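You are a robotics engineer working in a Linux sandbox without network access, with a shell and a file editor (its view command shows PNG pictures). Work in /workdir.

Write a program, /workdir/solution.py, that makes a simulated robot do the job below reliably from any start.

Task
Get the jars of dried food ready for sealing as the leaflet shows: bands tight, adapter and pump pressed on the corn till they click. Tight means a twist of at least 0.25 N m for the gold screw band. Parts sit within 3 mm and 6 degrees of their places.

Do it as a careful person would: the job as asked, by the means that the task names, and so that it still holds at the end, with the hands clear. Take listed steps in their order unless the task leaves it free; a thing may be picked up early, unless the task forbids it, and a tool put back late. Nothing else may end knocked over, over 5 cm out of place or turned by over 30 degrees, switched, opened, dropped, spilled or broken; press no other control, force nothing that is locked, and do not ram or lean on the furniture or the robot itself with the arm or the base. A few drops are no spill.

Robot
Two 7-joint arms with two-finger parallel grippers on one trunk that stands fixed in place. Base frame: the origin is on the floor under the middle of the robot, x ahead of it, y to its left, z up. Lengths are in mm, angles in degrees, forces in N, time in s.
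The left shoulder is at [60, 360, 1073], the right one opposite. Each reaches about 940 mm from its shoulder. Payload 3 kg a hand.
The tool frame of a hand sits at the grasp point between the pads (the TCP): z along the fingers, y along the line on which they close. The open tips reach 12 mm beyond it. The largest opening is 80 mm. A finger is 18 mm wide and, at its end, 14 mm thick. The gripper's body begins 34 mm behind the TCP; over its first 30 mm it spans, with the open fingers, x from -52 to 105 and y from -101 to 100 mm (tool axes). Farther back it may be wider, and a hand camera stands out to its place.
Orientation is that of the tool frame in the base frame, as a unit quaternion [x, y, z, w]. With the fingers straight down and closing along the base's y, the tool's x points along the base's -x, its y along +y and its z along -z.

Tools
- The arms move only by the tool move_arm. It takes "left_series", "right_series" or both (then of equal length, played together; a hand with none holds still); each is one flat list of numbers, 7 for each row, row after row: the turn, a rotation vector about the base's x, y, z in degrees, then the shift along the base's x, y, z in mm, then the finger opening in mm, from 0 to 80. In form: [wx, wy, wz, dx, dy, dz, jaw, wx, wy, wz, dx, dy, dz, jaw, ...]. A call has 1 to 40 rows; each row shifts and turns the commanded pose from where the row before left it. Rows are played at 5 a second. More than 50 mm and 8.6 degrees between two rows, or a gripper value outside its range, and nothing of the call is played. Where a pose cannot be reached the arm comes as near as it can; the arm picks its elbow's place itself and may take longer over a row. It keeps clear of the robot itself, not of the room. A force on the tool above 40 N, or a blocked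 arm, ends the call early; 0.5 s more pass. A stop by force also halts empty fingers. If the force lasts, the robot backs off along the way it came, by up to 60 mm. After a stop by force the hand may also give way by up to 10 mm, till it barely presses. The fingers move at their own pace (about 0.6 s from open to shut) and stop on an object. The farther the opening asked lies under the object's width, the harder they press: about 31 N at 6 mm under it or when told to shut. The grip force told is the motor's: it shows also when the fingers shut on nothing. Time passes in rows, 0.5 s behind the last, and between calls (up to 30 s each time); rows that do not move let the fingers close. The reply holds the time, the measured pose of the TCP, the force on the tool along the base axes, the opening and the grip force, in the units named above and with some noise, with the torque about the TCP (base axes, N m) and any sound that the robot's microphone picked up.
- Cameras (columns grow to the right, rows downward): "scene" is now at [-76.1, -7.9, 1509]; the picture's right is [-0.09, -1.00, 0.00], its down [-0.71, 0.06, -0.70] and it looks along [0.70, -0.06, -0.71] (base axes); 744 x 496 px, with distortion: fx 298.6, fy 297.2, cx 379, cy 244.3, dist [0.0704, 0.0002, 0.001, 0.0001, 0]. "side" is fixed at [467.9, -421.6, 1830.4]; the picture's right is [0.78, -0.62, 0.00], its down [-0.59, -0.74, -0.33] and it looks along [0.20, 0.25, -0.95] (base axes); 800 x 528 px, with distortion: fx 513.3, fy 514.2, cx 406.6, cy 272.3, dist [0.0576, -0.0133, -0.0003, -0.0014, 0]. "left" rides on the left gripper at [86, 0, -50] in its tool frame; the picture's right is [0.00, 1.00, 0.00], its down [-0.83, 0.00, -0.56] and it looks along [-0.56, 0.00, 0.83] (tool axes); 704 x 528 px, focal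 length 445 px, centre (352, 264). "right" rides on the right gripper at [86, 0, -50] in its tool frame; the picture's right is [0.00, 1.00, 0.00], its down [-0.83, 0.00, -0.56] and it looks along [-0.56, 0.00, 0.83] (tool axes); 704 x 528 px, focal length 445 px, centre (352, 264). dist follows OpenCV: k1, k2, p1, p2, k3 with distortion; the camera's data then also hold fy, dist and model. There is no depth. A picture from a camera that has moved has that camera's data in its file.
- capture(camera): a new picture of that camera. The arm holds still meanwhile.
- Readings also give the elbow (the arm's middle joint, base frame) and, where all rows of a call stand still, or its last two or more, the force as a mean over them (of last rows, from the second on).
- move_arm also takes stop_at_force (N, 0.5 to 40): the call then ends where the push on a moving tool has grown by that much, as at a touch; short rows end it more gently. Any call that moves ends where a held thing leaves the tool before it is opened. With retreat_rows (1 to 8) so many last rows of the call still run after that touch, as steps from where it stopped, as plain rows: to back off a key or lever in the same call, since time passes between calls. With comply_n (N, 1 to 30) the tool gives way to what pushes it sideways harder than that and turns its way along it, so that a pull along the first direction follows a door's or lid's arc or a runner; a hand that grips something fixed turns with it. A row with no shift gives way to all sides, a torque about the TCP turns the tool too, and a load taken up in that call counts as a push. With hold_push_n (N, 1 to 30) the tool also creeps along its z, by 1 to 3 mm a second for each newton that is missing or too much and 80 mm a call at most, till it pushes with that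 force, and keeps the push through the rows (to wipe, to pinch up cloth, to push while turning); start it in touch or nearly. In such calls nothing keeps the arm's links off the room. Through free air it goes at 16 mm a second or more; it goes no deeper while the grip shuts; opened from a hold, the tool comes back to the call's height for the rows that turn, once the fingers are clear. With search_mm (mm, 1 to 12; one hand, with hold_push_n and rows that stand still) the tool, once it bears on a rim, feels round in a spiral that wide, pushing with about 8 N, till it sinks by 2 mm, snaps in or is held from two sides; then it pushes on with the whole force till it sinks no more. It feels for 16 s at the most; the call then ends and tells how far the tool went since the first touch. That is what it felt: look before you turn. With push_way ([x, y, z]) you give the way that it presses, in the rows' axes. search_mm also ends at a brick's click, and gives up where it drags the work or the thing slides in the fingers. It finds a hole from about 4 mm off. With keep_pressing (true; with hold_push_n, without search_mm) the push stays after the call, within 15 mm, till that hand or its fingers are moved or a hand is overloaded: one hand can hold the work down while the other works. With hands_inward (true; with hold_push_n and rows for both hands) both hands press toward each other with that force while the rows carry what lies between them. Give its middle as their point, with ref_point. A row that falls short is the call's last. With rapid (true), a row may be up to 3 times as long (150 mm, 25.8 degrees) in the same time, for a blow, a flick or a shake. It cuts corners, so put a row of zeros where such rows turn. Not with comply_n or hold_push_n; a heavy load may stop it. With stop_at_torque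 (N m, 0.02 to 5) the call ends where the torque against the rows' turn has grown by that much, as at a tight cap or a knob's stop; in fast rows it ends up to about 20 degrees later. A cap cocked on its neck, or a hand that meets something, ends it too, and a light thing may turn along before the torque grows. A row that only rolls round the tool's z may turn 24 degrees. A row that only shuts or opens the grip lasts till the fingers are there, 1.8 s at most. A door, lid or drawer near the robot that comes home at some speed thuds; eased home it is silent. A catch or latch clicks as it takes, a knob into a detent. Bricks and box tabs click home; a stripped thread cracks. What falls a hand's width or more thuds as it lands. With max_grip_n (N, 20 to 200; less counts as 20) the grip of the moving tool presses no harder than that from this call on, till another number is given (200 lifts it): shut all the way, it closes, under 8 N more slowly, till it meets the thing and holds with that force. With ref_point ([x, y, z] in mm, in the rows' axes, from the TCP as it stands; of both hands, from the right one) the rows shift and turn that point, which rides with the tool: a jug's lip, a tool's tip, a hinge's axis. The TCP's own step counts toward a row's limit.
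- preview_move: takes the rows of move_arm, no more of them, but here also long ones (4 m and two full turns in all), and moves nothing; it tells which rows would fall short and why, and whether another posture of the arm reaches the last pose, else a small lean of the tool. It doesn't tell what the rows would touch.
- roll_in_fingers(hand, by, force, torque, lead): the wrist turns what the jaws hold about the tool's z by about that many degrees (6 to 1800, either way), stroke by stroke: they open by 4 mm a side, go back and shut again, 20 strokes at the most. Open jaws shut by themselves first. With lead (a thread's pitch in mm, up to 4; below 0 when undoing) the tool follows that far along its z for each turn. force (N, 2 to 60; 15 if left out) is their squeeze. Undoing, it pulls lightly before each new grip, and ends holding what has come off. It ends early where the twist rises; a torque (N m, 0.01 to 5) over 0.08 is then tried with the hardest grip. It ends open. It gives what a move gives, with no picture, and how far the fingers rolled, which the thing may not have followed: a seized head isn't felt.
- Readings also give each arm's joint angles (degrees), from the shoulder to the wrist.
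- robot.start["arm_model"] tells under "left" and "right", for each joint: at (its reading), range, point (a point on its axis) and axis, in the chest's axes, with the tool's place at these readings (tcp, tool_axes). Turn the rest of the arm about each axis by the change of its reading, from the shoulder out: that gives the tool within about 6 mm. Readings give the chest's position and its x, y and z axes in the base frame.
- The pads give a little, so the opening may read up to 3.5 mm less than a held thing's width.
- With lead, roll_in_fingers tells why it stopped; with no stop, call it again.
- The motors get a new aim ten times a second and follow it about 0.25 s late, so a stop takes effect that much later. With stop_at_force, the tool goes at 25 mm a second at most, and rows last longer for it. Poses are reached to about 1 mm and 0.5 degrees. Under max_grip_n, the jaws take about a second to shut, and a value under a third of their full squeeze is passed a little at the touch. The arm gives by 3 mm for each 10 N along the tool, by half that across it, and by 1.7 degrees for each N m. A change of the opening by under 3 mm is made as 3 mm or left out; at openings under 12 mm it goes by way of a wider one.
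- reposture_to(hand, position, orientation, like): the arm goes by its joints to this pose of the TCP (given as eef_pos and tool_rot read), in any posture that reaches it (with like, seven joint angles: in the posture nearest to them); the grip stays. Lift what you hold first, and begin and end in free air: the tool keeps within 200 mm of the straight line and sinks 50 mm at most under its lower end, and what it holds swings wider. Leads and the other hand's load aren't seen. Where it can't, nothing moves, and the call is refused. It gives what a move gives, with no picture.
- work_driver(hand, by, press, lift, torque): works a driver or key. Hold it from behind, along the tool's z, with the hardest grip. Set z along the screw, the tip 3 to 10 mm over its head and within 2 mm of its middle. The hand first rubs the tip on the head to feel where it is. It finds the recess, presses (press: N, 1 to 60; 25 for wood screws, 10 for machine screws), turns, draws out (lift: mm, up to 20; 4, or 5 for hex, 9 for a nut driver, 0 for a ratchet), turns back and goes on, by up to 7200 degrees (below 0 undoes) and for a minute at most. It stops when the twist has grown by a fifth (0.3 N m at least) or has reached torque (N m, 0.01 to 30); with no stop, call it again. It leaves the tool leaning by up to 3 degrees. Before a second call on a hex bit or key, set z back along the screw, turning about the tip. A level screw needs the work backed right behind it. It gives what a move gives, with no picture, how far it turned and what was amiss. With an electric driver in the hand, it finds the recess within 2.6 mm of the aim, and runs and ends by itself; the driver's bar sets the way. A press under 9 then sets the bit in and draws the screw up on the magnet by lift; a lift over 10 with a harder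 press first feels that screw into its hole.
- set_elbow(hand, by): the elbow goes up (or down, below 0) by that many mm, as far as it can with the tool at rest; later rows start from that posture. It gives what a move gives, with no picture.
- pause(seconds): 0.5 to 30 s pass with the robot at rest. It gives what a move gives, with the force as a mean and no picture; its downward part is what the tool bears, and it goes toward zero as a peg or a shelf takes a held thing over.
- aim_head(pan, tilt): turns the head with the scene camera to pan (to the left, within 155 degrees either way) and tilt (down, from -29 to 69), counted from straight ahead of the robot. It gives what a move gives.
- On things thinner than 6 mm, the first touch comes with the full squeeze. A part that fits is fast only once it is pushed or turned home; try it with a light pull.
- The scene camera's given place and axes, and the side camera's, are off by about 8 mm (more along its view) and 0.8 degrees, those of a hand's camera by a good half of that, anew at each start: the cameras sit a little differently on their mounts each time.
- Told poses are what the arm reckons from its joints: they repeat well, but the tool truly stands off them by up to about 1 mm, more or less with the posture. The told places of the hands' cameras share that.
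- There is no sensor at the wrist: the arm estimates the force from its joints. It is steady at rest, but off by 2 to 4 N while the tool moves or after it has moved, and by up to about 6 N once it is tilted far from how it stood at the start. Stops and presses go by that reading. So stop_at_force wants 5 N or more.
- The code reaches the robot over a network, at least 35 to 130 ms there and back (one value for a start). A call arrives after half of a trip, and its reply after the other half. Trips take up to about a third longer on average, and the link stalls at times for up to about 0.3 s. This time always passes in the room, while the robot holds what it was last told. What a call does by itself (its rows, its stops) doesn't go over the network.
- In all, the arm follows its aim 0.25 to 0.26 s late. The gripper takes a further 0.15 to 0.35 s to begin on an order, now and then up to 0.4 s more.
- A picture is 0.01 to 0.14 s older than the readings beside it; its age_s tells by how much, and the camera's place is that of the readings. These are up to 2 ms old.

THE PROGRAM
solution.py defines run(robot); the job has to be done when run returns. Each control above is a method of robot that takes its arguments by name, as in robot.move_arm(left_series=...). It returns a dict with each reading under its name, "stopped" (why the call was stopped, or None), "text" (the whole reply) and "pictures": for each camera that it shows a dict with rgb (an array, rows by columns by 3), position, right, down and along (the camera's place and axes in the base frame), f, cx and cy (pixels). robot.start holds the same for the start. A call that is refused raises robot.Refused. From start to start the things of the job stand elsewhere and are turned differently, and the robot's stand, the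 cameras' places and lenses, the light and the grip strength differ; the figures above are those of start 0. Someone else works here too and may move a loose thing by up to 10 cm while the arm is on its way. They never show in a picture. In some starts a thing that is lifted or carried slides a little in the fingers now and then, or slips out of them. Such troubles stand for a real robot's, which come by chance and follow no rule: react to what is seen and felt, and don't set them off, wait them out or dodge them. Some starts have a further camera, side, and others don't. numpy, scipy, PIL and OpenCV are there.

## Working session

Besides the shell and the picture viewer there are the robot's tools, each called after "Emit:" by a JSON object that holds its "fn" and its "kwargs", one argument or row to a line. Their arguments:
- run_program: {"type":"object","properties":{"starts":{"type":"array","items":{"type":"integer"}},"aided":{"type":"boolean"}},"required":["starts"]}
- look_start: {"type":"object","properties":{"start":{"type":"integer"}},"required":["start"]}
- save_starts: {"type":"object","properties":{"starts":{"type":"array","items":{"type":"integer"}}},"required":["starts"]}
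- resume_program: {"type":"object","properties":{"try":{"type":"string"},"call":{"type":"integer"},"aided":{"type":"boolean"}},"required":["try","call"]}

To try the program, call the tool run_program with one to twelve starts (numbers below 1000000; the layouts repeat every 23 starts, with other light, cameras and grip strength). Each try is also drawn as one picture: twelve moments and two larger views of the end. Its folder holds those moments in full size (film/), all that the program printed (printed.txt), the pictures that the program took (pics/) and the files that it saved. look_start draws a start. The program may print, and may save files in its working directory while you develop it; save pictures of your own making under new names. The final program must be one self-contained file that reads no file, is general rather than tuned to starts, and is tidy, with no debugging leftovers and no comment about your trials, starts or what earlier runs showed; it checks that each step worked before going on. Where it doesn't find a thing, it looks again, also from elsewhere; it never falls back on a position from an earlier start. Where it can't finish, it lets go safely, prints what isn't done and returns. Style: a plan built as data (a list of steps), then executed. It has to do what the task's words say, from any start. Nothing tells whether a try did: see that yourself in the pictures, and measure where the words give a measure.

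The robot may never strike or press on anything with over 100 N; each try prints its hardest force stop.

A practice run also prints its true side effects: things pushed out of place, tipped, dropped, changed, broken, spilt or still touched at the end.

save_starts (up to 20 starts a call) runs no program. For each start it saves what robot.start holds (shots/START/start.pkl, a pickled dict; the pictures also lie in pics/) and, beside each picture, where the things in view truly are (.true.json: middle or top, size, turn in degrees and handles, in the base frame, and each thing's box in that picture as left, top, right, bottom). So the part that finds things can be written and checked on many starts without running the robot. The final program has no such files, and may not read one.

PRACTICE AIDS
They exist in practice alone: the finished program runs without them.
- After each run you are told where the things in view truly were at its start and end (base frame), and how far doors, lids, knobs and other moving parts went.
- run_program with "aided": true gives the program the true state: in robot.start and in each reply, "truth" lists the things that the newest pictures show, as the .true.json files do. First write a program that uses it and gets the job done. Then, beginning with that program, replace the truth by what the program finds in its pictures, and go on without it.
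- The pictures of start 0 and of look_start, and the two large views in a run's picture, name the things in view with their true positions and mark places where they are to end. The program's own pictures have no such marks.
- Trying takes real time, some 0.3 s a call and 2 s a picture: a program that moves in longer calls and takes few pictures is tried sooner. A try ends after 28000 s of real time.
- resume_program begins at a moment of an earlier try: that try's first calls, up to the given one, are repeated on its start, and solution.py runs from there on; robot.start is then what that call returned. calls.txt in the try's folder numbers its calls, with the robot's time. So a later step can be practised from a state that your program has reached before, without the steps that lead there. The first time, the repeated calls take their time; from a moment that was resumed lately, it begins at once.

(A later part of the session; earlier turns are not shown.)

View /workdir/dev/ends_051.png

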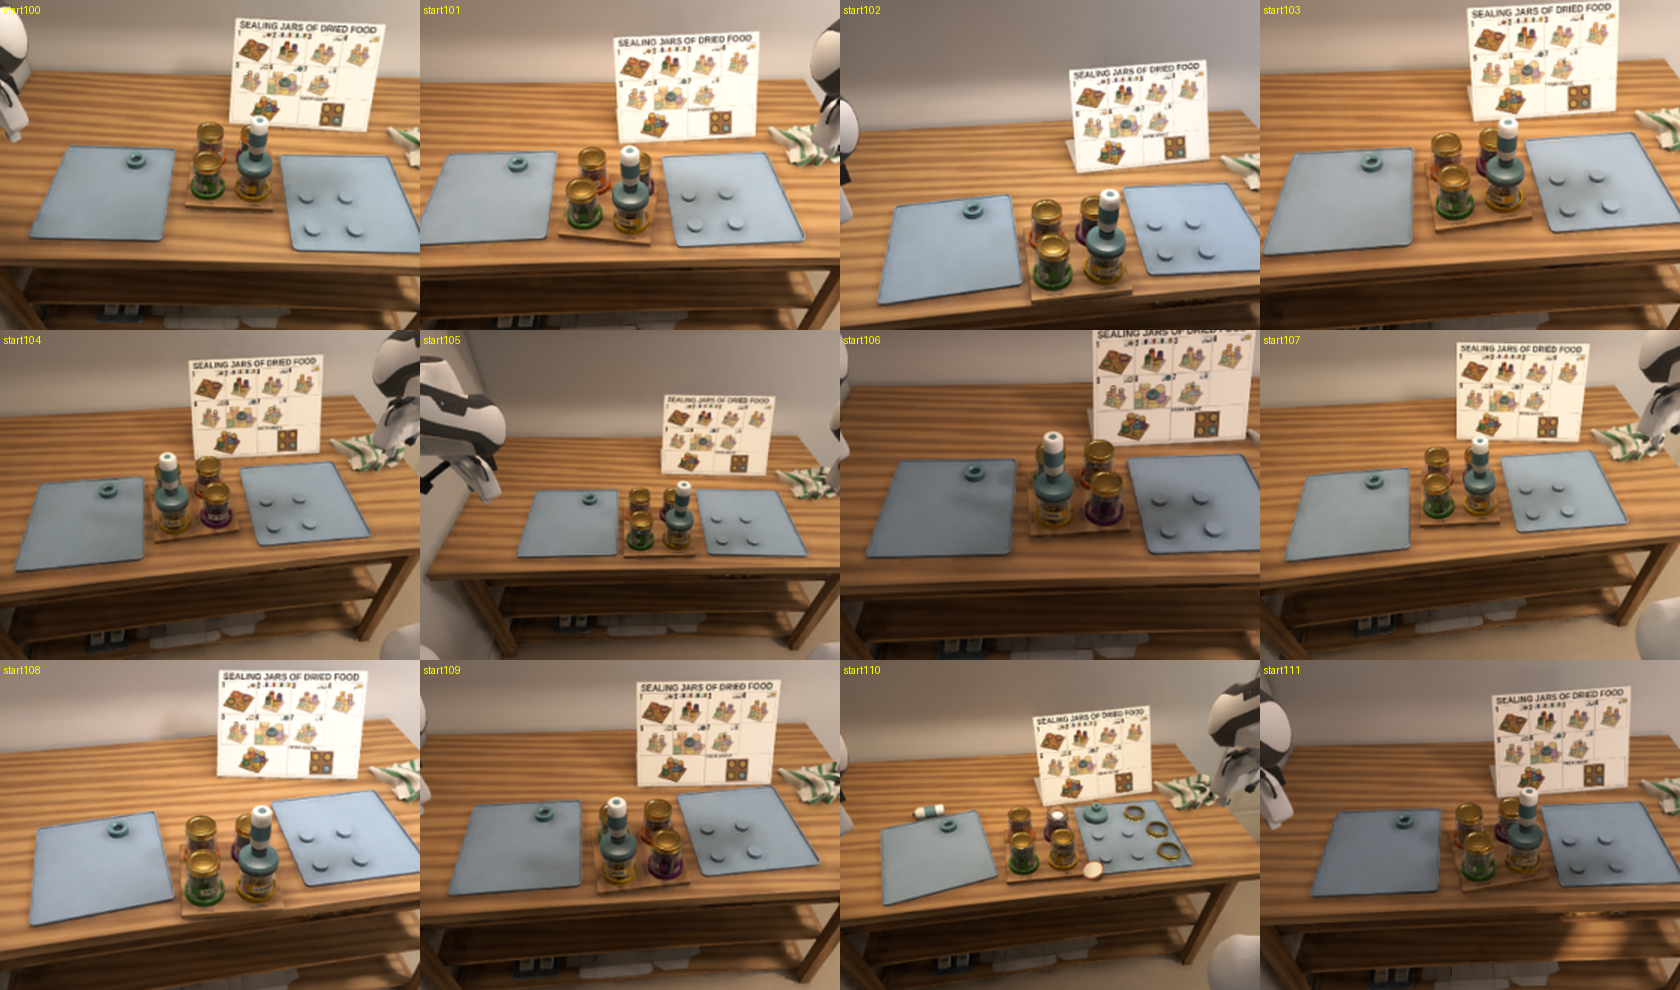

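```bash
cd /workdir; cat dev/p2.py dev/p3.py
```

```text
# ---------------------------------------------------------------------------------------------
# Moving
# ---------------------------------------------------------------------------------------------

OPEN = 80.0                                 # the jaws' widest opening
FULL_SQUEEZE = 200                          # as a limit of the grip, this lifts it
REACH = 712.0                               # from the shoulder to the middle of the wrist
UPPER_ARM, FOREARM = 326.6, 392.8
WRIST_SPAN = 148.0                          # how far the tool may roll from its middle position
CAMERA = np.array([86.0, 0.0, -50.0])       # the hand camera in the tool's frame
CAMERA_AXIS = np.array([-0.5624, 0.0, 0.8268])
HAND_BODY = np.array([[(-24, -102, -60), (24, 102, -34)], [(-33, -102, -100), (33, 102, -60)],
                      [(-53, -20, -86), (114, 20, -44)], [(-48, -48, -290), (48, 48, -100)]])


class Trouble(Exception):
    """Something did not go as it should."""


def attitude(yaw, pitch=0.0):
    """Fingers down, the camera toward the robot at yaw 0. A negative pitch lifts the camera."""
    return turn([0, 0, yaw]) @ turn([0, 180 - pitch, 0])


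def watching(target, distance, rotation):
    """The pose of this orientation in which the camera looks at a target."""
    return Pose(target - rotation @ (CAMERA + distance * CAMERA_AXIS), rotation)


def swing(start, end):
    """The shortest turn that takes one direction to another."""
    axis = np.cross(start, end)
    angle = np.degrees(np.arctan2(np.linalg.norm(axis), start @ end))
    return angle * (unit(axis) if np.linalg.norm(axis) > 1e-6 else spokes(start, 1)[0])


def lean_of(pose):
    return float(np.linalg.norm(swing(-UP, pose.rotation[:, 2])))


def finger_boxes(opening):
    """The fingers as boxes (low corner, high corner) in the tool's frame."""
    half = opening / 2
    finger = np.array([[(-9, half, -10), (9, half + 14.5, 12)],
                       [(-11, half + 3, -34), (11, half + 27, -10)]])
    return np.concatenate([finger, np.sort(finger * [1, -1, 1], axis=1)])


def fingertips(pose, opening):
    return pose.to_base(np.array([(0, side * (opening / 2 + 7), 12) for side in (1, -1)]))


def hand_boxes(opening):
    return np.concatenate([finger_boxes(opening), HAND_BODY])


def corners(boxes):
    return boxes[:, list(product((0, 1), repeat=3)), [0, 1, 2]]


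def clearance(pose, opening, points):
    """How near the hand comes to any of these points."""
    boxes = hand_boxes(opening)
    local = pose.to_tool(points)[:, None]
    outside = np.maximum(np.maximum(boxes[:, 0] - local, local - boxes[:, 1]), 0)
    return float(np.sqrt((outside ** 2).sum(-1).min(initial=1e4)))


class Arm:
    """One arm with its gripper and camera. aim is the commanded pose, pose the measured one."""

    def __init__(self, robot, name):
        self.robot, self.name = robot, name
        self.side = 1 if name == "left" else -1
        self.shoulder = np.array([60.0, 360.0 * self.side, 1073.0])
        self.mount = np.zeros(6)
        self.cast = colour_cast([robot.start["pictures"][name]])
        self.load = None
        self.heard = ""
        self.read(robot.start)
        self.aim, self.jaw = self.pose, OPEN

    def read(self, reply):
        rotation = Rotation.from_quat(reply[f"{self.name}_tool_rot"]).as_matrix()
        self.pose = Pose(np.array(reply[f"{self.name}_eef_pos"], float), rotation)
        self.joints = list(reply[f"{self.name}_joint angles"])
        self.width = reply[f"{self.name}_gripper_width"]
        self.torque = np.array(reply[f"{self.name}_wrist_torque"], float)
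        self.stopped = reply["stopped"]
        self.heard += " ".join(line for line in reply["text"].splitlines() if "heard" in line)

    # -- what it can reach

    def middle_yaw(self, position):
        return bearing(position - self.shoulder) - 45 * self.side

    def posture(self, pose):
        """With the elbow up: the wrist's distance from the shoulder, its bend and its roll."""
        fingers = pose.rotation[:, 2]
        forearm = last_joint = pose.position - 207 * fingers - self.shoulder
        for _ in range(3):
            offset = unit(forearm - (forearm @ fingers) * fingers)
            wrist = last_joint - 88 * offset
            length, ahead = np.linalg.norm(wrist), unit(at_height(wrist, 0))
            cosine = (length ** 2 + FOREARM ** 2 - UPPER_ARM ** 2) / (2 * length * FOREARM)
            dip = 0.21 + np.arccos(min(cosine, 1)) - np.arcsin(wrist[2] / length)
            forearm = np.cos(dip) * ahead - np.sin(dip) * UP
        downward = np.degrees(-fingers @ (np.sin(dip) * ahead + np.cos(dip) * UP))
        sideways = 40 * (fingers[0] * ahead[1] - fingers[1] * ahead[0]) ** 2
        return length, downward + sideways, wrap(bearing(-offset @ pose.rotation) + 45 * self.side)

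    def slack(self, pose):
        """How far this pose is from the arm's limits; below 0 beyond them."""
        length, bend, roll = self.posture(pose)
        return min(REACH - length, 3 * (bend - 8), 2 * (WRIST_SPAN - abs(roll)))

    def wrist(self, pose):
        """The tool's lean as a rotation vector, and its roll from the wrist's middle position."""
        lean = swing(-UP, pose.rotation[:, 2])
        yaw = bearing(-turn(-lean) @ pose.rotation[:, 0])
        roll = self.posture(pose)[2]
        return lean, roll + wrap(yaw - self.middle_yaw(pose.position) - roll)

    def posed(self, position, lean, roll):
        return Pose(position, turn(lean) @ attitude(self.middle_yaw(position) + roll))

    def upright(self, position, roll=0.0):
        return self.posed(position, np.zeros(3), roll)

    def across(self, position, line):
        """The upright pose in which the jaws shut along a line."""
        return self.upright(position, (bearing(line) - self.middle_yaw(position)) % 180 - 90)

    def pointing(self, target, distance, roll):
        """A pose that points the fingers at a target, as upright as the arm's length allows."""
        sideways = unit(np.cross(target - self.shoulder, UP))
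        poses = [self.posed(target + distance * turn(lean * sideways) @ UP, lean * sideways, roll)
                 for lean in range(0, 50, 5)]
        return next((pose for pose in poses if self.slack(pose) > 30), poses[-1])

    def viewpoint(self, target, distance):
        """A pose from which the camera looks down on a target."""
        def cost(pose):
            slant = np.linalg.norm(swing(-UP, pose.rotation @ CAMERA_AXIS))
            outward = pose.rotation[:, 2] @ unit(at_height(target - self.shoulder, 0))
            return (slant + 0.4 * lean_of(pose) + 5 * max(0, 30 - self.slack(pose))
                    + 0.05 * abs(self.wrist(pose)[1]) + 50 * max(0, -outward))

        return min((watching(target, distance, attitude(yaw, pitch))
                    for yaw in range(0, 360, 15) for pitch in (0, -12, -24)), key=cost)

    # -- motion

    def path(self, start, end, stride=35.0, twist=8.0):
        """Poses on the straight way between two poses, turning the way the wrist can."""
        first, last = (np.hstack([pose.position, *self.wrist(pose)]) for pose in (start, end))
        change = last - first
        swung = self.middle_yaw(end.position) - self.middle_yaw(start.position)
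        count = max(np.linalg.norm(change[:3]) / stride,
                    (np.linalg.norm(change[3:6]) + abs(change[6] + swung) + abs(swung) / 3) / twist)
        steps = np.linspace(first, last, int(count) + 2)[1:]
        return [self.posed(step[:3], step[3:6], step[6]) for step in steps]

    def route(self, waypoints, stride):
        legs = zip((self.aim, *waypoints), waypoints)
        return [pose for start, end in legs for pose in self.path(start, end, stride)]

    def play(self, poses, **options):
        """Moves through these poses, one to a row. Tells whether the motion was stopped."""
        for first in range(0, len(poses), 40):
            rows = []
            for pose in poses[first:first + 40]:
                rows += [*turn_between(self.aim.rotation, pose.rotation),
                         *(pose.position - self.aim.position), self.jaw]
                self.aim = pose
            series = {f"{self.name}_series": [float(value) for value in rows]}
            self.read(self.robot.move_arm(**series, **options))
            self.follow_up()
            if self.stopped:
                return True
        return False

    def follow_up(self):
        """Draws the aim toward the measured pose, which scatters a little about the true aim."""
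        shift = self.pose.position - self.aim.position
        twist = turn_between(self.aim.rotation, self.pose.rotation)
        lost = self.stopped or np.linalg.norm(shift) > 1.6 or np.linalg.norm(twist) > 1.2
        share = 1.0 if lost else 0.3
        self.aim = self.aim.turned(share * twist, self.aim.position).shifted(share * shift)

    def move(self, *waypoints, stride=35.0):
        """Moves through free air."""
        stopped = self.play(self.route(waypoints, stride))
        self.check_load()
        if stopped:
            raise Trouble(f"the {self.name} arm was stopped: {self.stopped}")
        if np.linalg.norm(self.pose.position - waypoints[-1].position) > 12:
            raise Trouble(f"the {self.name} arm fell short")

    def feel(self, force, *waypoints):
        """Moves slowly and stops at a touch. Tells whether it touched."""
        touched = self.play(self.route(waypoints, 4.5), stop_at_force=force)
        self.check_load()
        return touched

    def probe(self, goal, short, spacing):
        """Feels its way down to a pose, or at most so far short of it. Where something is in the
        way, it tries at spots round about. Unlike rubbing, this does not shake the work."""
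        for number in range(24):
            spot = goal.shifted(0.6 * spacing * np.sqrt(number) * heading(137.5 * number))
            if number:
                lifted = self.aim.shifted(2 * UP)
                self.move(lifted, spot.raised_to(lifted.position[2]))
            self.feel(6, spot)
            if self.pose.position[2] < goal.position[2] + short:
                return
        raise Trouble(f"the {self.load.kind} does not go down to its seat")

    def push(self, force, poses=None, brace=0 * UP, **options):
        """Presses down, at rest or on the way through these poses, and then eases off.

        Under such a load the arm gives upward and outward, so the rows draw it inward. brace is
        a further shift, made once the push has built up. Returns the last twist on the tool.
        """
        outward = 0.11 * force * unit(at_height(self.aim.position - self.shoulder, 0))
        poses = [pose.shifted(brace * np.clip(row / 6 - 0.5, 0, 1) - outward * min(1, row / 3))
                 for row, pose in enumerate(poses or [self.aim] * 8, 1)]
        if self.play(poses, hold_push_n=force, push_way=[0, 0, -1], **options):
            return options["stop_at_torque"] if "torque" in self.stopped else self.torque[2]
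        twist = self.torque[2]
        eased = self.aim.shifted(0.5 * force * UP + 0.85 * (outward - brace))
        self.play(self.path(self.aim, eased, 3))
        return twist

    def travel(self, goal, ceiling):
        """Goes to a pose with the hand and its load above the ceiling on the way."""
        points = corners(hand_boxes(OPEN)).reshape(-1, 3)
        if self.load:
            points = np.concatenate([points, self.load.skin()])
        hang = max(-(points @ pose.rotation[2]).min()
                   for pose in [self.aim] + self.path(self.aim, goal))
        height = ceiling + hang
        self.move(self.aim.raised_to(height), goal.raised_to(height), goal)

    def raise_elbow(self):
        """Takes the elbow back to straight up. The hand may swing meanwhile."""
        like = [-bearing(self.aim.position - self.shoulder), 0, 0, 120, 0, 60, self.joints[6]]
        self.read(self.robot.reposture_to(
            hand=self.name, position=self.aim.position.tolist(), like=like,
            orientation=Rotation.from_matrix(self.aim.rotation).as_quat().tolist()))
        self.follow_up()

    def set_jaws(self, opening, **options):
        self.jaw = opening
        for _ in range(3):
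            before = self.width
            self.play([self.aim] * 2, **options)
            if abs(self.width - opening) < 2 or abs(self.width - before) < 0.6:
                break

    def grip(self, pose, width, squeeze=FULL_SQUEEZE):
        """Feels its way to a pose and shuts the jaws on something of this width."""
        self.feel(8, pose.backed(-0.8 * pose.to_tool(self.aim.position)[2]), pose)
        if np.linalg.norm(self.pose.position - pose.position) > 3:
            raise Trouble("the fingers met something on their way in")
        opening = self.jaw
        self.set_jaws(0, max_grip_n=squeeze)
        shut = self.width
        if abs(shut - width) > 3:
            self.set_jaws(opening)
            raise Trouble(f"the jaws shut to {shut:.0f} mm instead of {width:.0f} mm")

    def release(self, opening):
        """Lets go and draws the hand back."""
        self.load = None
        self.set_jaws(opening)
        self.move(self.aim.backed(HOVER), stride=20)

    def find_load(self, view):
        """Sees how the load sits between the jaws, and leaves it out of the picture's account.
        Glass shows too many edges to be searched for widely."""
        def fitted(guess):
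            return fit(view, guess, (3, 1, 3, 0.3, 4, 0), pose.rotation)

        pose = self.pose
        best = kept = fitted(pose.carrying(self.load))
        slips = () if kept.kind in FOODS else product((0, -4, 4, -8, 8), (0, -2.5, 2.5))
        for tilt, depth in slips:
            slid = pose.turned(tilt * pose.rotation[:, 1], pose.position)
            guess = slid.shifted(depth * view.axes[2]).carrying(self.load)
            thing = fitted(slide_to_edges(view, guess, 8.5, view.axes[:2] * [[0.2], [0.6]]))
            if thing.edges > max(best.edges, kept.edges + 0.12):
                best = thing
        if best.edges > 0.5:
            self.load = pose.holding(best)
        view.hide(pose.carrying(self.load).skin())

    def check_load(self):
        if self.load and self.width < HOLDS[self.load.kind].width - 6:
            kind, self.load = self.load.kind, None
            raise Trouble(f"the {kind} slipped out of the fingers")

    def look(self):
        """A picture from the hand's camera, with the fingers left out of account."""
        picture = self.robot.capture(camera=self.name)["pictures"][self.name]
        view = View(picture, self.mount, self.cast)
        view.hide(*self.pose.to_base(corners(finger_boxes(self.width) + np.array([[-1], [1]]))))
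        return view


# ---------------------------------------------------------------------------------------------
# What is on the table, and how to take it
# ---------------------------------------------------------------------------------------------

@dataclass(frozen=True)
class Hold:
    """How a part is held and brought to its seat."""
    grips: tuple        # where on its axis the pads bear, and how far beyond the TCP: best first
    width: float        # what the jaws read on it
    opening: float      # of the jaws round it
    entry: float        # how far over its place it may first touch
    peek: tuple         # how far beyond and over its place the camera sees past it to the seat
    pitches: tuple = (0, -10, 10, -20, 20, -30, -40)
    squeeze: float = FULL_SQUEEZE


HOLDS = {
    **dict.fromkeys(FOODS, Hold(((92, 5),), 65.2, OPEN, 19, (20, 115))),
    "absorber": Hold(((12, 8), (12, 9.5)), 34.2, 46, 30, (0, 85)),
    "lid": Hold(((1.5, 7),), 66.2, OPEN, 8, (10, 65), squeeze=20),
    "band": Hold(((9, 5), (11, 6), (13, 7)), 71.7, OPEN, 16, (20, 75)),
    "adapter": Hold(((44, 4),), 33.2, 52, 20, (35, 85)),
    "pump": Hold((*product((80, 88, 60, 30), (3, 8)), (70, 9.5)), 39.3, 50, 10, (0, 22),
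                 (45, 35, 55, 25, 75, -75, 90, -90, 105, -105, 120, -120)),
}
AWKWARD = 250.0         # from this cost on, a grasp is worth avoiding
RAKE = 30.0             # how far the pump is drawn nearer at a time
HOVER = 65.0            # how far short of a grasp the hand stops to look


class Scene:
    """What is known of the table. A stack is a ring of the holder and all that stands in it."""

    def __init__(self):
        self.holder = None
        self.trays = []
        self.loose = []
        self.lid_stands = []
        self.snags = []     # where the fingertips were bound when a grasp failed
        self.stacks = {food: [Thing(food + " ring", (TABLE + BOARD) * UP)] for food in FOODS}

    def set_holder(self, holder):
        self.holder = holder
        for food in FOODS:
            self.set_stack(food, ring_of(holder, food).foot)

    def set_stack(self, food, middle):
        self.stacks[food] = [thing.over(middle) for thing in self.stacks[food]]

    def place(self, kind, food):
        """A part where it is to end."""
        return Thing(kind, self.stacks[food][0].at(LEVELS[kind]))

    def seat(self, food):
        """The part on which the next one is centred."""
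        return [thing for thing in self.stacks[food] if thing.kind != "absorber"][-1]

    def placed(self):
        return sum(self.stacks.values(), [])

    def tray_near(self, point):
        return min(self.trays, key=lambda tray: apart(tray.middle, point))

    def note(self, thing):
        """Takes in a part that a look over the trays has shown. The stand of a lid is hidden
        under it at first, and looks like an absorber once it is bare."""
        floor = self.floor(thing.foot)
        on_stand = any(apart(thing.foot, stand.foot) < 12 for stand in self.lid_stands)
        if thing.kind == "lid" and not on_stand and thing.foot[2] > floor[2] + LID_STAND / 2:
            self.lid_stands.append(Thing("lid stand", floor))
        if not (thing.kind == "absorber" and on_stand or any(map(thing.overlaps, self.placed()))):
            self.loose.append(thing)

    def ceiling(self):
        """A height at which nothing is in the way."""
        if not self.trays:
            return TABLE + 135
        return max(thing.skin()[:, 2].max() for thing in self.loose + self.placed()) + 15

    def floor(self, points):
        """These points, set down on the table, a tray or the holder's board."""
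        points = np.array(points, float)
        points[..., 2] = TABLE
        for slab, level in [(tray, TRAY) for tray in self.trays] + [(self.holder, BOARD)]:
            points[..., 2] = np.where(slab.distance(points) < 0, TABLE + level, points[..., 2])
        return points

    def obstacles(self, thing):
        """Points on all that stands round a thing."""
        others = [other for other in self.loose + self.lid_stands + self.placed()
                  if not other.overlaps(thing)]
        return np.concatenate([other.skin() for other in others + self.trays + [self.holder]]
                              + [tray.skin(7) for tray in self.trays])


@dataclass(frozen=True, eq=False)
class Grasp:
    """A way to take a thing or to set it down."""
    cost: float
    arm: Arm = None
    thing: Thing = None
    pose: Pose = None


NO_GRASP = Grasp(np.inf)


def cheapest(grasps):
    return min(grasps, key=lambda grasp: grasp.cost, default=NO_GRASP)


def load_for(kind, pitch, height, depth):
    """A part in the tool's frame, as it is meant to sit between the jaws."""
    axis = UP @ attitude(0, pitch)
    return Thing(kind, depth * UP - height * axis, axis)


def pose_for(load, thing, rotation):
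    """The tool's pose, near to the given orientation, that makes the load lie as the thing does."""
    rotation = turn(swing(rotation @ load.axis, thing.axis)) @ rotation
    return Pose(thing.foot - rotation @ load.foot, rotation)


def peeking(pose, kind, aside=0.0):
    """From where the camera sees a seat, given the tool's pose with the part on that seat."""
    beyond, over = HOLDS[kind].peek
    return pose.shifted(at_height(pose.rotation @ [abs(aside) - beyond, aside, 0], over))


class Site:
    """A thing, or the place for one, with what stands round it."""

    def __init__(self, scene, thing):
        self.thing = thing
        self.floor = scene.floor(thing.middle)[2]
        self.is_seat = scene.holder.distance(thing.middle) < 0
        self.leftward = thing.middle[1] - scene.holder.middle[1]
        self.snags = np.reshape(scene.snags, (-1, 1, 3))
        points = scene.obstacles(thing)
        self.points = points[np.linalg.norm(points[:, :2] - thing.middle[:2], axis=1) < 230]

    def approach(self, arm, load):
        """Of all the tool's poses round the thing's axis, the one with most room and reach."""
        thing, opening = self.thing, HOLDS[self.thing.kind].opening
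        hand = corners(hand_boxes(opening)).reshape(-1, 3)
        first = pose_for(load, thing, attitude(0))
        crossing = (max(0, -self.leftward * arm.side) / 90) ** 4
        grasps = []
        for spin in range(0, 360, 10):
            pose = first.turned(spin * thing.axis, thing.foot)
            if lean_of(pose) > 60 or pose.to_base(hand)[:, 2].min() < self.floor + 1.2:
                continue
            before = peeking(pose, thing.kind) if self.is_seat else pose
            spare = min(arm.slack(pose), arm.slack(before.raised_to(TABLE + 220)))
            room = clearance(pose, opening, self.points) if spare > 0 else 0
            if room > 1.2 and clearance(pose.backed(HOVER), opening, self.points) > 5:
                snagged = np.linalg.norm(self.snags - fingertips(pose, opening), axis=-1) < 12
                cost = (lean_of(pose) + 150 / room + 0.5 * max(0, 20 - spare)
                        + 0.03 * abs(arm.wrist(pose)[1]) + crossing + 40 * snagged.sum())
                grasps.append(Grasp(cost, arm, thing, pose))
        return cheapest(grasps)


def plan_grasp(scene, arms, things, place):
    """The best way to take one of these things so that it can be set down at a place."""
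    hold, target = HOLDS[place.kind], Site(scene, place)
    sources = [Site(scene, thing) for thing in things]
    grasps = []
    for (rank, grip), pitch, arm in product(enumerate(hold.grips), hold.pitches, arms):
        load = load_for(place.kind, pitch, *grip)
        if clearance(Pose(np.zeros(3), np.eye(3)), OPEN, load.skin()) < 2:
            continue
        extra = 8 * rank + target.approach(arm, load).cost
        if extra < cheapest(grasps).cost:
            take = cheapest(site.approach(arm, load) for site in sources)
            grasps.append(replace(take, cost=take.cost + extra))
    return cheapest(grasps)


def free_spots(scene, thing):
    """Ways to lay a thing down on the trays, with room round it and near to the holder."""
    points = scene.obstacles(thing)[::3, :2]
    lying = thing.kind == "pump"
    height = thing.shape.radius if lying else thing.shape.height / 2
    spots = []
    for tray in scene.trays:
        cells = np.array([tray.point(x, y) for x, y in product(range(-120, 121, 10), repeat=2)])
        room = np.linalg.norm(cells[:, None, :2] - points, axis=-1).min(1)
        far = np.linalg.norm(cells[:, :2] - [500, scene.holder.middle[1]], axis=1)
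        best = (np.minimum(room, 90) - 0.1 * far).argmax()
        middle = at_height(cells[best], TABLE + TRAY + height)
        if room[best] > (thing.shape.height / 2 if lying else thing.shape.radius) + 8:
            spots += [Thing(thing.kind, middle - axis * thing.shape.height / 2, axis)
                      for axis in (heading(np.arange(0, 360, 30)) if lying else [UP])]
    return spots


def plan_relay(scene, arms, thing, food):
    """A grasp of a thing, and a free spot for it from which it is easy to take to its seat."""
    plans = [(NO_GRASP, None)]
    for arm in arms:
        spot = plan_grasp(scene, [arm], free_spots(scene, thing), scene.place(thing.kind, food))
        if spot.arm:
            plans.append((plan_grasp(scene, arms, [thing], spot.thing), spot.thing))
    return min(plans, key=lambda plan: plan[0].cost)


def plan_rake(scene, arm, pump, way):
    """The pose and the opening in which the far fingertip hooks well behind a lying pump, with
    room to draw it along a way. A hand that is partly open reaches farther than a shut one."""
    def has_room(pose, opening):
        hand = pose.to_base(corners(hand_boxes(opening)))
        return ((hand - scene.floor(hand))[..., 2].min() > 3
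                and clearance(pose, opening, points) > 2)

    points = Site(scene, pump).points
    for behind, lean, opening in product(range(16, 0, -2), range(10, 36, 4), range(36, 70, 6)):
        tip = pump.at(58) - behind * way + (pump.shape.radius - 1 - behind / 4) * UP
        poses = []
        for side in (1, -1):
            rotation = turn(lean * np.cross(UP, way)) @ attitude(bearing(way) + 90 * side)
            poses.append(Pose(tip - rotation @ [0, side * opening / 2, 12], rotation))
        for pose in sorted(poses, key=lambda pose: abs(arm.wrist(pose)[1])):
            if arm.slack(pose) > -3 and all(has_room(pose.shifted(by * way), opening)
                                            for by in np.linspace(0, RAKE, 4)):
                return pose, opening
    return None


def strain(arm, holder, lean):
    """By how much an arm with its fingers at this lean is too short for the farthest ring."""
    top = max((ring_of(holder, food).at(190) for food in FOODS),
              key=lambda point: apart(point, arm.shoulder))
    return max(0, 10 - arm.slack(arm.posed(top, lean * unit(np.cross(top - arm.shoulder, UP)), 0)))


def plan_pull(scene, left, right):
    """The least shift of the holder between the trays that brings its rings within easy reach."""
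    points = np.concatenate([thing.skin() for thing in scene.trays + scene.loose])
    front = max(tray.skin()[:, 0].min() for tray in scene.trays)
    gap = min(scene.holder.distance(points).min() - 1, 4)
    options = []
    for direction in range(156, 205, 2):
        for length in range(0, 250, 5):
            shift = length * heading(direction)
            holder = replace(scene.holder, middle=scene.holder.middle + shift)
            room = holder.distance(points).min()
            if length and (room < gap or holder.middle[0] < front + 65):
                break
            cost = 4 * strain(right, holder, 0) + strain(left, holder, 20) + 0.2 * length
            options.append((cost - 0.3 * min(room, 12) * (length > 0), shift))
    return min(options, key=lambda option: option[0])[1]
```

```bash
cd /workdir; head -c 29000 dev/p4.py
```

```text
# ---------------------------------------------------------------------------------------------
# The job
# ---------------------------------------------------------------------------------------------

TWIST = 0.35            # N m: what counts as tight, with room for the error of the reading
MOST_TWIST = 0.75       # N m: where a turn ends, to spare the thread
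BAND_BEYOND = 0.6       # how far past the lid's middle, as the camera sees it, a band is aimed
PRESS_FITS = ("adapter", "pump")


class Job:
    """The robot at the table: one method for each kind of step."""

    def __init__(self, robot):
        self.left, self.right = self.arms = Arm(robot, "left"), Arm(robot, "right")
        self.scene = Scene()
        self.tray_homes = {}
        self.clicked = set()
        self.vantage = 0    # grows as a step keeps failing: close looks then come from elsewhere

    # -- getting about

    def park(self, arm):
        middle = self.scene.holder.middle[1] if self.scene.holder else -70
        home = arm.upright(np.array([530, middle + 440 * arm.side, TABLE + 300]))
        if np.linalg.norm(arm.pose.position - home.position) > 30:
            arm.travel(home, self.scene.ceiling())
        if abs(arm.joints[2]) > 30 and not arm.load:
            arm.raise_elbow()

    def go(self, arm, goal):
        """Takes an arm to a pose, with the other one out of its way."""
        self.park(self.left if arm is self.right else self.right)
        if abs(arm.joints[2]) > 45 and not arm.load:
            self.park(arm)
        arm.travel(goal, self.scene.ceiling())

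    def look_at(self, arm, target, distance):
        self.go(arm, arm.viewpoint(target, distance))
        return arm.look()

    # -- getting to know the table

    def find_holder(self):
        for x, y in ((720, -60), (650, -220), (650, 120), (850, -60)):
            holder, match = find_holder(self.look_at(self.right, np.array([x, y, TABLE]), 400))
            if match > 0.45:
                self.scene.set_holder(holder)
                return
        raise Trouble("the holder is not to be seen")

    def calibrate(self, name):
        """Finds out how a hand's camera sits, by rolling the hand over a ring."""
        arm = getattr(self, name)
        rings = [ring_of(self.scene.holder, food).at(18.5) for food in FOODS]
        ring = min(rings, key=lambda top: apart(top, arm.shoulder))
        stations = [(ring, 110, roll) for roll in (-120, 0, 120)]
        stations += [(np.mean(rings, axis=0), 200, roll) for roll in (120, 0, -120)]
        views = []
        for station in stations:
            self.go(arm, arm.pointing(*station))
            views.append(arm.look())
        arm.cast = colour_cast([view.picture for view in views])
        mount, holder, count, error = calibrate(views, self.scene.holder)
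        if count < 8 or error > 0.8:
            raise Trouble("the rings do not fit together")
        arm.mount = mount
        self.scene.set_holder(holder)

    def survey(self, arm, thorough):
        """Looks over an arm's half of the table for its tray and the loose parts."""
        scene = self.scene
        middle = scene.holder.middle[1]

        def spot(x, y):
            return np.array([x, middle + arm.side * y, TABLE])

        ahead = bearing(spot(730, 290) - arm.shoulder)
        poses = [watching(spot(730, 290), 400, attitude(ahead + yaw * arm.side, -10))
                 for yaw in (95, 0, -95)]
        spots = [(610, 290)] + thorough * [(600, 100), (820, 100), (820, 360), (600, 400)]
        views = []
        for pose in poses + [arm.viewpoint(spot(x, y), 380) for x, y in spots]:
            self.go(arm, pose)
            views.append(arm.look())
        for view in views:
            view.hide(*(thing.skin() for thing in scene.placed()))

        def half(step, z):
            across = middle + 320 * arm.side + np.arange(-340, 340, step)
            return grid(np.arange(400, 1060, step), across, z)

        def on_this_side(thing):
            return (thing.middle[1] - middle) * arm.side > 0

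        tray, match = find_tray(views, half(2, TABLE + TRAY_RIM))
        if match > 0.45:
            scene.trays = [other for other in scene.trays if not on_this_side(other)] + [tray]
        if not any(map(on_this_side, scene.trays)):
            raise Trouble(f"the {arm.name} tray is not to be seen")
        scene.loose = [thing for thing in scene.loose if not on_this_side(thing)]
        floors = scene.floor(half(5, 0).reshape(-1, 3))
        for thing in filter(on_this_side, find_parts(views, (*HOLDS, "stand"), floors)):
            scene.note(thing)

    def locate_holder(self, arm):
        """Measures the holder's pose anew."""
        scene = self.scene
        middle = scene.holder.middle
        for x, y in ((0, 0), (-70, 60), (40, -60)):
            view = self.look_at(arm, middle + [x, y * arm.side, 0], 380)
            guess = find_holder(view)[0]
            seats = {food: sight(view, scene.seat(food).over(ring_of(guess, food).foot))
                     for food in FOODS}
            seats = {food: seat for food, seat in seats.items() if seat}
            if len(seats) > 2:
                scene.set_holder(holder_under(seats))
                return
        raise Trouble("the holder is not to be seen")

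    def census(self):
        held = [arm.load for arm in self.arms if arm.load]
        return Counter(thing.kind for thing in self.scene.loose + self.scene.placed() + held)

    def take_stock(self):
        """Looks for the loose parts with the hands that are free; harder if some are missing."""
        for thorough in (False, True):
            for arm in self.arms:
                if not arm.load:
                    self.survey(arm, thorough)
            missing = PARTS - self.census()
            if not missing:
                return
        print("Not to be seen: " + ", ".join(missing.elements()))

    def recover(self):
        """After a trouble: lets go of what is not to be carried, and finds everything anew."""
        for arm in self.arms:
            if not arm.load and arm.jaw == 0:
                arm.set_jaws(min(arm.width + 15, OPEN))
        if len(self.scene.trays) == 2:
            self.locate_holder(self.left if self.right.load else self.right)
            self.take_stock()

    def draw_holder_near(self):
        """Pinches the walls of the two nearest rings together and slides the holder, if need be."""
        arm, scene = self.right, self.scene
        shift = plan_pull(scene, *self.arms)
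        if np.linalg.norm(shift) < 12:
            return

        def pinch(first, second):
            return arm.across((first.at(16) + second.at(16)) / 2, second.foot - first.foot)

        rings = sorted((ring_of(scene.holder, food) for food in FOODS), key=lambda r: r.foot[0])[:2]
        arm.jaw = 64
        self.go(arm, pinch(*rings).backed(1.5 * HOVER))
        view = arm.look()
        rings = [sight(view, ring) for ring in rings]
        if not all(rings):
            raise Trouble("the holder is no longer where it was")
        arm.grip(pinch(*rings), 41.5)
        arm.move(arm.aim.shifted(shift), stride=10)
        arm.release(64)
        self.locate_holder(arm)

    # -- fetching

    def take(self, grasp):
        if not grasp.arm:
            raise Trouble("there is no way to take the part")
        arm, hold = grasp.arm, HOLDS[grasp.thing.kind]
        arm.jaw = hold.opening
        self.go(arm, grasp.pose.backed(HOVER + 20 * self.vantage))
        thing, load = sight(arm.look(), grasp.thing), grasp.pose.holding(grasp.thing)
        try:
            if not thing:
                raise Trouble(f"the {load.kind} is not to be seen where it was")
            arm.grip(pose_for(load, thing, grasp.pose.rotation), hold.width, hold.squeeze)
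        except Trouble:
            self.scene.snags.append(fingertips(grasp.pose, hold.opening))
            raise
        arm.load = load
        self.scene.loose = [other for other in self.scene.loose if other is not grasp.thing]
        return arm

    def choose(self, kind, food):
        """A grasp of a part for a stack. If need be, things are first moved to make it possible."""
        scene = self.scene
        for limit in 2 * [AWKWARD] + 5 * [np.inf]:
            things = [thing for thing in scene.loose if thing.kind == kind]
            if not things:
                raise Trouble(f"no {kind} is to be seen")
            grasp = plan_grasp(scene, self.arms, things, scene.place(kind, food))
            if grasp.cost < limit:
                return grasp
            if not self.relay(things[0], food) and not grasp.arm and not self.roll_near(things[0]):
                break
        raise Trouble(f"the {kind} is out of reach")

    def roll_near(self, pump):
        """Rolls a pump that lies too far off a little nearer. A tray that is in the way is drawn
        back first."""
        arm = min(self.arms, key=lambda arm: apart(arm.shoulder, pump.foot))
        if pump.kind != "pump" or pump.axis[2] > 0.3 or arm.slack(arm.upright(pump.middle)) > 0:
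            return False
        way = unit(np.cross(pump.axis, UP))
        way *= np.sign(way @ (arm.shoulder - pump.foot))
        tray = self.scene.tray_near(arm.shoulder)
        in_the_way = tray.distance(pump.middle + 150 * way) < 0 < tray.distance(pump.middle)
        if in_the_way and arm not in self.tray_homes:
            self.tray_homes[arm] = tray.middle
            self.slide_tray(arm, tray.middle - [80, 0, 0])
            return True
        plan = plan_rake(self.scene, arm, pump, way)
        if not plan:
            return False
        hook, arm.jaw = plan
        self.go(arm, hook.shifted(14 * UP))
        arm.feel(5, hook)
        drawn = arm.aim.shifted(RAKE * way)
        arm.feel(15, drawn, drawn.backed(15))
        arm.release(OPEN)
        self.survey(arm, False)
        return True

    def slide_tray(self, arm, goal):
        """Drags the tray on an arm's side to a place, under the fingertips."""
        for _ in range(3):
            middle = self.scene.tray_near(arm.shoulder).middle
            if apart(middle, goal) < 15:
                return
            touch = arm.upright(at_height(middle, TABLE + TRAY + 12))
            arm.jaw = 50
            self.go(arm, touch.backed(25))
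            arm.feel(6, touch.backed(-2))
            arm.push(12, [arm.aim] * 3 + arm.path(arm.aim, arm.aim.shifted(goal - middle), 5))
            arm.release(OPEN)
            self.survey(arm, False)
        raise Trouble("the tray does not slide")

    def return_trays(self):
        for arm, home in self.tray_homes.items():
            self.stand_back()
            self.slide_tray(arm, home)

    def relay(self, thing, food):
        """Moves a part that lies awkwardly to a free spot, or else a part that is in its way."""
        for part in sorted(self.scene.loose, key=lambda part: apart(part.middle, thing.middle)):
            if part.kind in HOLDS and apart(part.middle, thing.middle) < 150:
                grasp, spot = plan_relay(self.scene, self.arms, part, food)
                if grasp.arm:
                    self.take(grasp)
                    self.set_aside(grasp.arm, [spot])
                    return True
        return False

    def fetch(self, kind, food):
        """Gets a part into a hand that can set it on a stack. Returns that hand's plan."""
        if not any(arm.load for arm in self.arms):
            self.take(self.choose(kind, food))
        site = Site(self.scene, self.scene.place(kind, food))
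        plan = cheapest(site.approach(arm, arm.load) for arm in self.arms
                        if arm.load and arm.load.kind == kind)
        if not plan.arm:
            self.stand_back()
            raise Trouble(f"the {kind} could not be seated as it was held")
        return plan

    def set_aside(self, arm, spots):
        """Sets a load down at one of these spots; from a little higher if the fingers need that."""
        for rise in (0, 5, 10):
            plan = cheapest(Site(self.scene, spot.over(spot.foot, rise)).approach(arm, arm.load)
                            for spot in spots)
            if plan.arm:
                self.go(arm, plan.pose.shifted(15 * UP))
                arm.feel(6, plan.pose.shifted(-(2 + rise) * UP))
                self.scene.loose.append(plan.thing.over(plan.thing.foot, -rise))
                arm.release(HOLDS[plan.thing.kind].opening)
                return
        raise Trouble(f"there is no room to set the {arm.load.kind} down")

    def bring(self, kind, food):
        """Brings a part to just over its seat. Returns the arm and the tool's pose at the end."""
        hold = HOLDS[kind]
        plan = self.fetch(kind, food)
        arm = plan.arm
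        aside = max((peeking(plan.pose, kind, by) for by in (60, -60)), key=arm.slack)
        for peek in (peeking(plan.pose, kind), aside):
            self.go(arm, peek)
            view = arm.look()
            arm.find_load(view)
            if sight(view, self.scene.seat(food)):
                break
        self.find_seat(view, food)
        pose = pose_for(arm.load, self.scene.place(kind, food), plan.pose.rotation)
        arm.move(pose.shifted(hold.peek[1] * UP), pose.shifted((hold.entry + 6) * UP), stride=25)
        return arm, pose

    def leave(self, arm, food, opening):
        self.scene.stacks[food].append(self.scene.place(arm.load.kind, food))
        arm.release(opening)

    # -- looking at a stack

    def handier_arm(self, food):
        """The right arm, unless the left one is at the stack and can work on it upright."""
        top = self.scene.place("lid", food).at(HOVER + 25)
        at_ease = self.left.slack(self.left.upright(top)) > 10
        return self.left if at_ease and apart(self.left.pose.position, top) < 60 else self.right

    def look_down(self, arm, food):
        top = self.scene.seat(food).top
        if np.linalg.norm(arm.pose.to_tool(top) - HOVER * UP) > 35 or arm.jaw < 30:
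            arm.jaw = OPEN
            self.go(arm, arm.pointing(top, HOVER + 10, 40 * self.vantage * (-1) ** self.vantage))
        return arm.look()

    def find_seat(self, view, food):
        """Measures where a stack stands. Returns its top part as the picture shows it."""
        seat = sight(view, self.scene.seat(food))
        if not seat:
            raise Trouble(f"the {self.scene.seat(food).kind} is not where it should be")
        self.scene.set_stack(food, seat.middle)
        return seat

    def find_on(self, kind, food):
        """A part on a stack, as a close look shows it; None if it does not."""
        view, place = self.look_down(self.right, food), self.scene.place(kind, food)
        if kind == "band":
            return sight_band(view, place)
        return sight(view, place, 13) or sight(view, place, 26)

    def is_on(self, kind, food):
        """Whether an earlier attempt has left this part on the stack. Where there seem to be too
        many or too few of its kind, it may have fallen off or on, and a look decides."""
        stack, surplus = self.scene.stacks[food], self.census()[kind] - PARTS[kind]
        if stack[-1].kind == kind:
            if surplus > 0 and not self.find_on(kind, food):
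                stack.pop()
        elif surplus < 0 and kind not in PRESS_FITS and self.find_on(kind, food):
            stack.append(self.scene.place(kind, food))
        return stack[-1].kind == kind

    # -- the leaflet's steps

    def lower(self, kind, food):
        arm, pose = self.bring(kind, food)
        arm.probe(pose.shifted(-3 * UP), 3 + 0.75 * HOLDS[kind].entry, 1.5)
        self.leave(arm, food, OPEN)
        return arm, pose

    def stand_jar(self, food):
        arm = self.right if self.is_on(food, food) else self.lower(food, food)[0]
        self.find_seat(self.look_down(arm, food), food)

    def lay_absorber(self, food):
        """The fingers do not fit into a jar beside an absorber. So they let go of it at the rim,
        and then draw it to the middle under their tips."""
        if not self.is_on("absorber", food):
            arm, pose = self.bring("absorber", food)
            tips = pose.to_base(corners(finger_boxes(arm.width)))[..., 2].min()
            arm.feel(7, pose.shifted((self.scene.seat(food).at(99)[2] - tips) * UP))
            self.leave(arm, food, arm.width + 4.5)
        arm = self.handier_arm(food)
        for tolerance in (0.9, 0.9, 1.1, 1.4, 1.8, 2.2):
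            view = self.look_down(arm, food)
            jar = self.find_seat(view, food)
            absorber = sight(view, self.scene.place("absorber", food), 13)
            if not absorber:
                raise Trouble("the absorber is not to be seen in the jar")
            way = at_height(jar.foot - absorber.foot, 0)
            if np.linalg.norm(way) < tolerance:
                return
            touch = arm.upright(absorber.at(28) + 0.3 * way)
            arm.set_jaws(0)
            arm.move(touch.backed(20))
            arm.feel(5, touch.backed(-3))
            if arm.pose.position[2] < touch.position[2] + 5:
                goal = arm.aim.shifted(way + 0.5 * unit(way))
                arm.push(4, [arm.aim] * 2 + arm.path(arm.aim, goal, 1.5))
            arm.move(arm.aim.backed(40))
        raise Trouble("the absorber does not stay in the middle")

    def lay_lid(self, food):
        """A lid that clings to a pad is stripped off on the jar's rim. One that then lies off the
        middle is laid on anew."""
        for _ in range(4):
            if self.is_on("lid", food):
                self.lift_lid(food)
            arm, pose = self.lower("lid", food)
            place = self.scene.seat(food)
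            lid = sight(arm.look(), place)
            if lid and apart(lid.foot, place.foot) < 1.8:
                return
            if not lid:
                arm.set_jaws(HOLDS["lid"].width + 7)
                arm.feel(20, pose.shifted(-12 * UP))
                arm.release(OPEN)
        raise Trouble("the lid does not stay in the middle")

    def lift_lid(self, food):
        """Takes a lid off its jar with the very ends of the fingers, clear of the neck."""
        arm, lid = self.right, self.find_on("lid", food)
        if not lid:
            raise Trouble("the lid is not to be seen on the jar")
        line = np.cross(UP, lid.foot - self.scene.seat(food).foot)
        self.take(Grasp(0, arm, lid, arm.across(lid.middle + 9.5 * UP, line)))
        self.scene.stacks[food].pop()

    def set_band(self, food):
        """A band is let go as soon as it is over the lid, so that it drops on the thread without
        jolting the jar. One that tips in the fingers has caught on the lid with its high side:
        it is eased that way and levelled."""
        arm, pose = self.bring("band", food)
        arm.probe(pose.shifted(10 * UP - BAND_BEYOND * pose.rotation[:, 0]), 2, 0.8)
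        for _ in range(4):
            arm.find_load(arm.look())
            band = arm.pose.carrying(arm.load)
            if band.tilt < 3.5:
                self.leave(arm, food, OPEN)
                return
            eased = arm.aim.shifted(UP - 1.2 * unit(at_height(band.axis, 0)))
            level = eased.turned(swing(band.axis, UP), band.middle).shifted(-UP)
            if np.linalg.norm(turn_between(pose.rotation, level.rotation)) > 18:
                break
            arm.feel(8, eased, level)
        raise Trouble("the band catches on the lid")

    def run_band_down(self, food):
        """Gets a band on its thread, and turns it lightly till it is home. One that is cocked or
        rests on the lid is taken off again."""
        scene, turned = self.scene, False
        for _ in range(7):
            if not self.is_on("band", food):
                self.set_band(food)
            band, place = self.find_on("band", food), scene.place("band", food)
            if not band:
                raise Trouble("the band is not to be seen on the jar")
            rise = band.middle[2] - place.middle[2]
            if band.tilt > min(COCKED) / 3 or rise > 2.5 * THREAD:
                self.take(plan_grasp(scene, [self.right], [band], place))
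                scene.stacks[food].pop()
            elif rise > THREAD / 2 or not turned:
                self.twist(place.over(band.middle, rise), 270, 8)
                turned = True
            else:
                scene.set_stack(food, band.middle)
                return
        raise Trouble("the band does not take the thread")

    def screw_band(self, food):
        """For the last of the way the jar is pressed down and braced against its ring, or it
        would turn along too soon."""
        self.run_band_down(food)
        arm, band = self.right, self.scene.seat(food)
        if not any(self.twist(band, 30, 24, brace) > TWIST for brace in (8, 9, 10, 12, 14)):
            raise Trouble("the band does not get tight")
        top = arm.upright(band.at(29))
        arm.set_jaws(56)
        arm.move(top.backed(2 * THREAD))
        arm.feel(8, top.backed(-3))
        proud = arm.pose.position[2] - top.position[2]
        arm.move(top.backed(HOVER))
        if proud > THREAD / 2:
            self.twist(band, -100, 24, 8)
            raise Trouble("the band jammed before it was home")

    def twist(self, band, angle, force, brace=0):
        """Presses a band down and turns it clockwise. Returns the twist that it took in the end."""
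        arm = self.right
        start = arm.upright(band.at(13), angle / 2)
        arm.jaw = OPEN
        arm.move(start.backed(HOVER))
        arm.grip(start, HOLDS["band"].width)
        idle = arm.torque[2]
        strokes = [start] * 7 + [start.turned(-share * angle * UP, start.position)
                                 for share in np.linspace(0, 1, 6 + abs(angle) // 10)]
        inward = unit(at_height(self.scene.holder.middle - band.foot, 0))
        twist = arm.push(force, strokes, brace * inward, stop_at_torque=MOST_TWIST)
        arm.set_jaws(OPEN)
        idle = (idle + arm.torque[2]) / 2
        arm.move(arm.aim.backed(HOVER), stride=20)
        return twist - idle

    def press_on(self, kind, food):
        """A part that has not clicked is let go all the same, for it would lift the jar. The next
        attempt grips it afresh where it sits."""
        if kind not in self.clicked:
            if self.is_on(kind, food):
                part = self.scene.seat(food)
                arm = self.take(plan_grasp(self.scene, self.arms, [part], part))
                self.scene.stacks[food].pop()
            else:
                arm, pose = self.bring(kind, food)
                arm.probe(pose.shifted((HOLDS[kind].entry - 7) * UP), 3, 1.8)
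            arm.heard = ""
            for force in (20, 25, 30, 30):
                arm.push(force)
                if "snap" in arm.heard:
                    self.clicked.add(kind)
                    break
            self.leave(arm, food, HOLDS[kind].opening)
            view = arm.look()
        else:
            view = self.look_down(self.right, food)
        self.find_seat(view, food)
        if kind not in self.clicked:
            raise Trouble(f"the {kind} did not click")

    def stand_back(self):
        """Sets down what a hand still holds, and takes both hands clear."""
        for arm in self.arms:
            if arm.load:
                self.set_aside(arm, free_spots(self.scene, arm.pose.carrying(arm.load)))
            self.park(arm)


@dataclass(frozen=True)
class Step:
    title: str
    action: object
    arguments: tuple = ()


ATTEMPTS = 8
PLAN = [
    Step("find the holder", Job.find_holder),
    Step("calibrate the right camera", Job.calibrate, ("right",)),
    Step("calibrate the left camera", Job.calibrate, ("left",)),
    Step("look over the trays", Job.take_stock),
    Step("bring the holder within reach", Job.draw_holder_near),
    *[Step(f"stand the {food} in the holder", Job.stand_jar, (food,)) for food in FOODS],
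    *[Step(f"lay an absorber on the {food}", Job.lay_absorber, (food,)) for food in FOODS],
    *[Step(f"lay a lid on the {food}", Job.lay_lid, (food,)) for food in FOODS],
    *[Step(f"screw a band on the {food}", Job.screw_band, (food,))
      for food in FOODS if food != "corn"],
    Step("press the adapter on the corn", Job.press_on, ("adapter", "corn")),
    Step("press the pump into the adapter", Job.press_on, ("pump", "corn")),
]
TIDY_UP = [
    Step("push the trays back", Job.return_trays),
    Step("take the hands clear", Job.stand_back),
]


def attempt(job, step, refused):
    """Carries out a step, several times if need be. Tells whether it worked."""
    for number in range(ATTEMPTS):
        job.vantage = number // 2
        try:
            if number:
                job.recover()
            step.action(job, *step.arguments)
            return True
        except (Trouble, refused) as trouble:
            print(f"{step.title}: {trouble}")
    return False


def run(robot):
    """Follows the plan up to the first step that cannot be done, and tidies up in any case."""
    job = Job(robot)
    undone = list(dropwhile(lambda step: attempt(job, step, robot.Refused), PLAN))
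    undone += [step for step in TIDY_UP if not attempt(job, step, robot.Refused)]
    if undone:
        print("Not done: " + "; ".join(step.title for step in undone))
    else:
        print("The jars are ready for sealing.")
```

```bash
cd /workdir; tail -c +29001 dev/p4.py; cat dev/mk.py
```

```text
import sys,json,argparse
a=argparse.ArgumentParser(); a.add_argument('run',nargs='?'); a.add_argument('title',nargs='?'); a.add_argument('--stop'); a.add_argument('--extra'); a.add_argument('--final',action='store_true'); a=a.parse_args()
D='/workdir/dev/'; s=''.join(open(D+f'p{i}.py').read() for i in (1,2,3,4))
if not a.final:
    r=a.run and [d for d in map(json.loads,open(f'/workdir/runs/{a.run}/steps.jsonl')) if a.title in d['title']][0]
    if r: print('resume at call',r['call'],r['title'])
    s+=open(D+'tail.py').read()+f'\nRESUME={r!r}\nSTOP={a.stop!r}\n'+(open(D+a.extra).read() if a.extra else '')
compile(s,'s','exec'); open('/workdir/solution.py','w').write(s)
```

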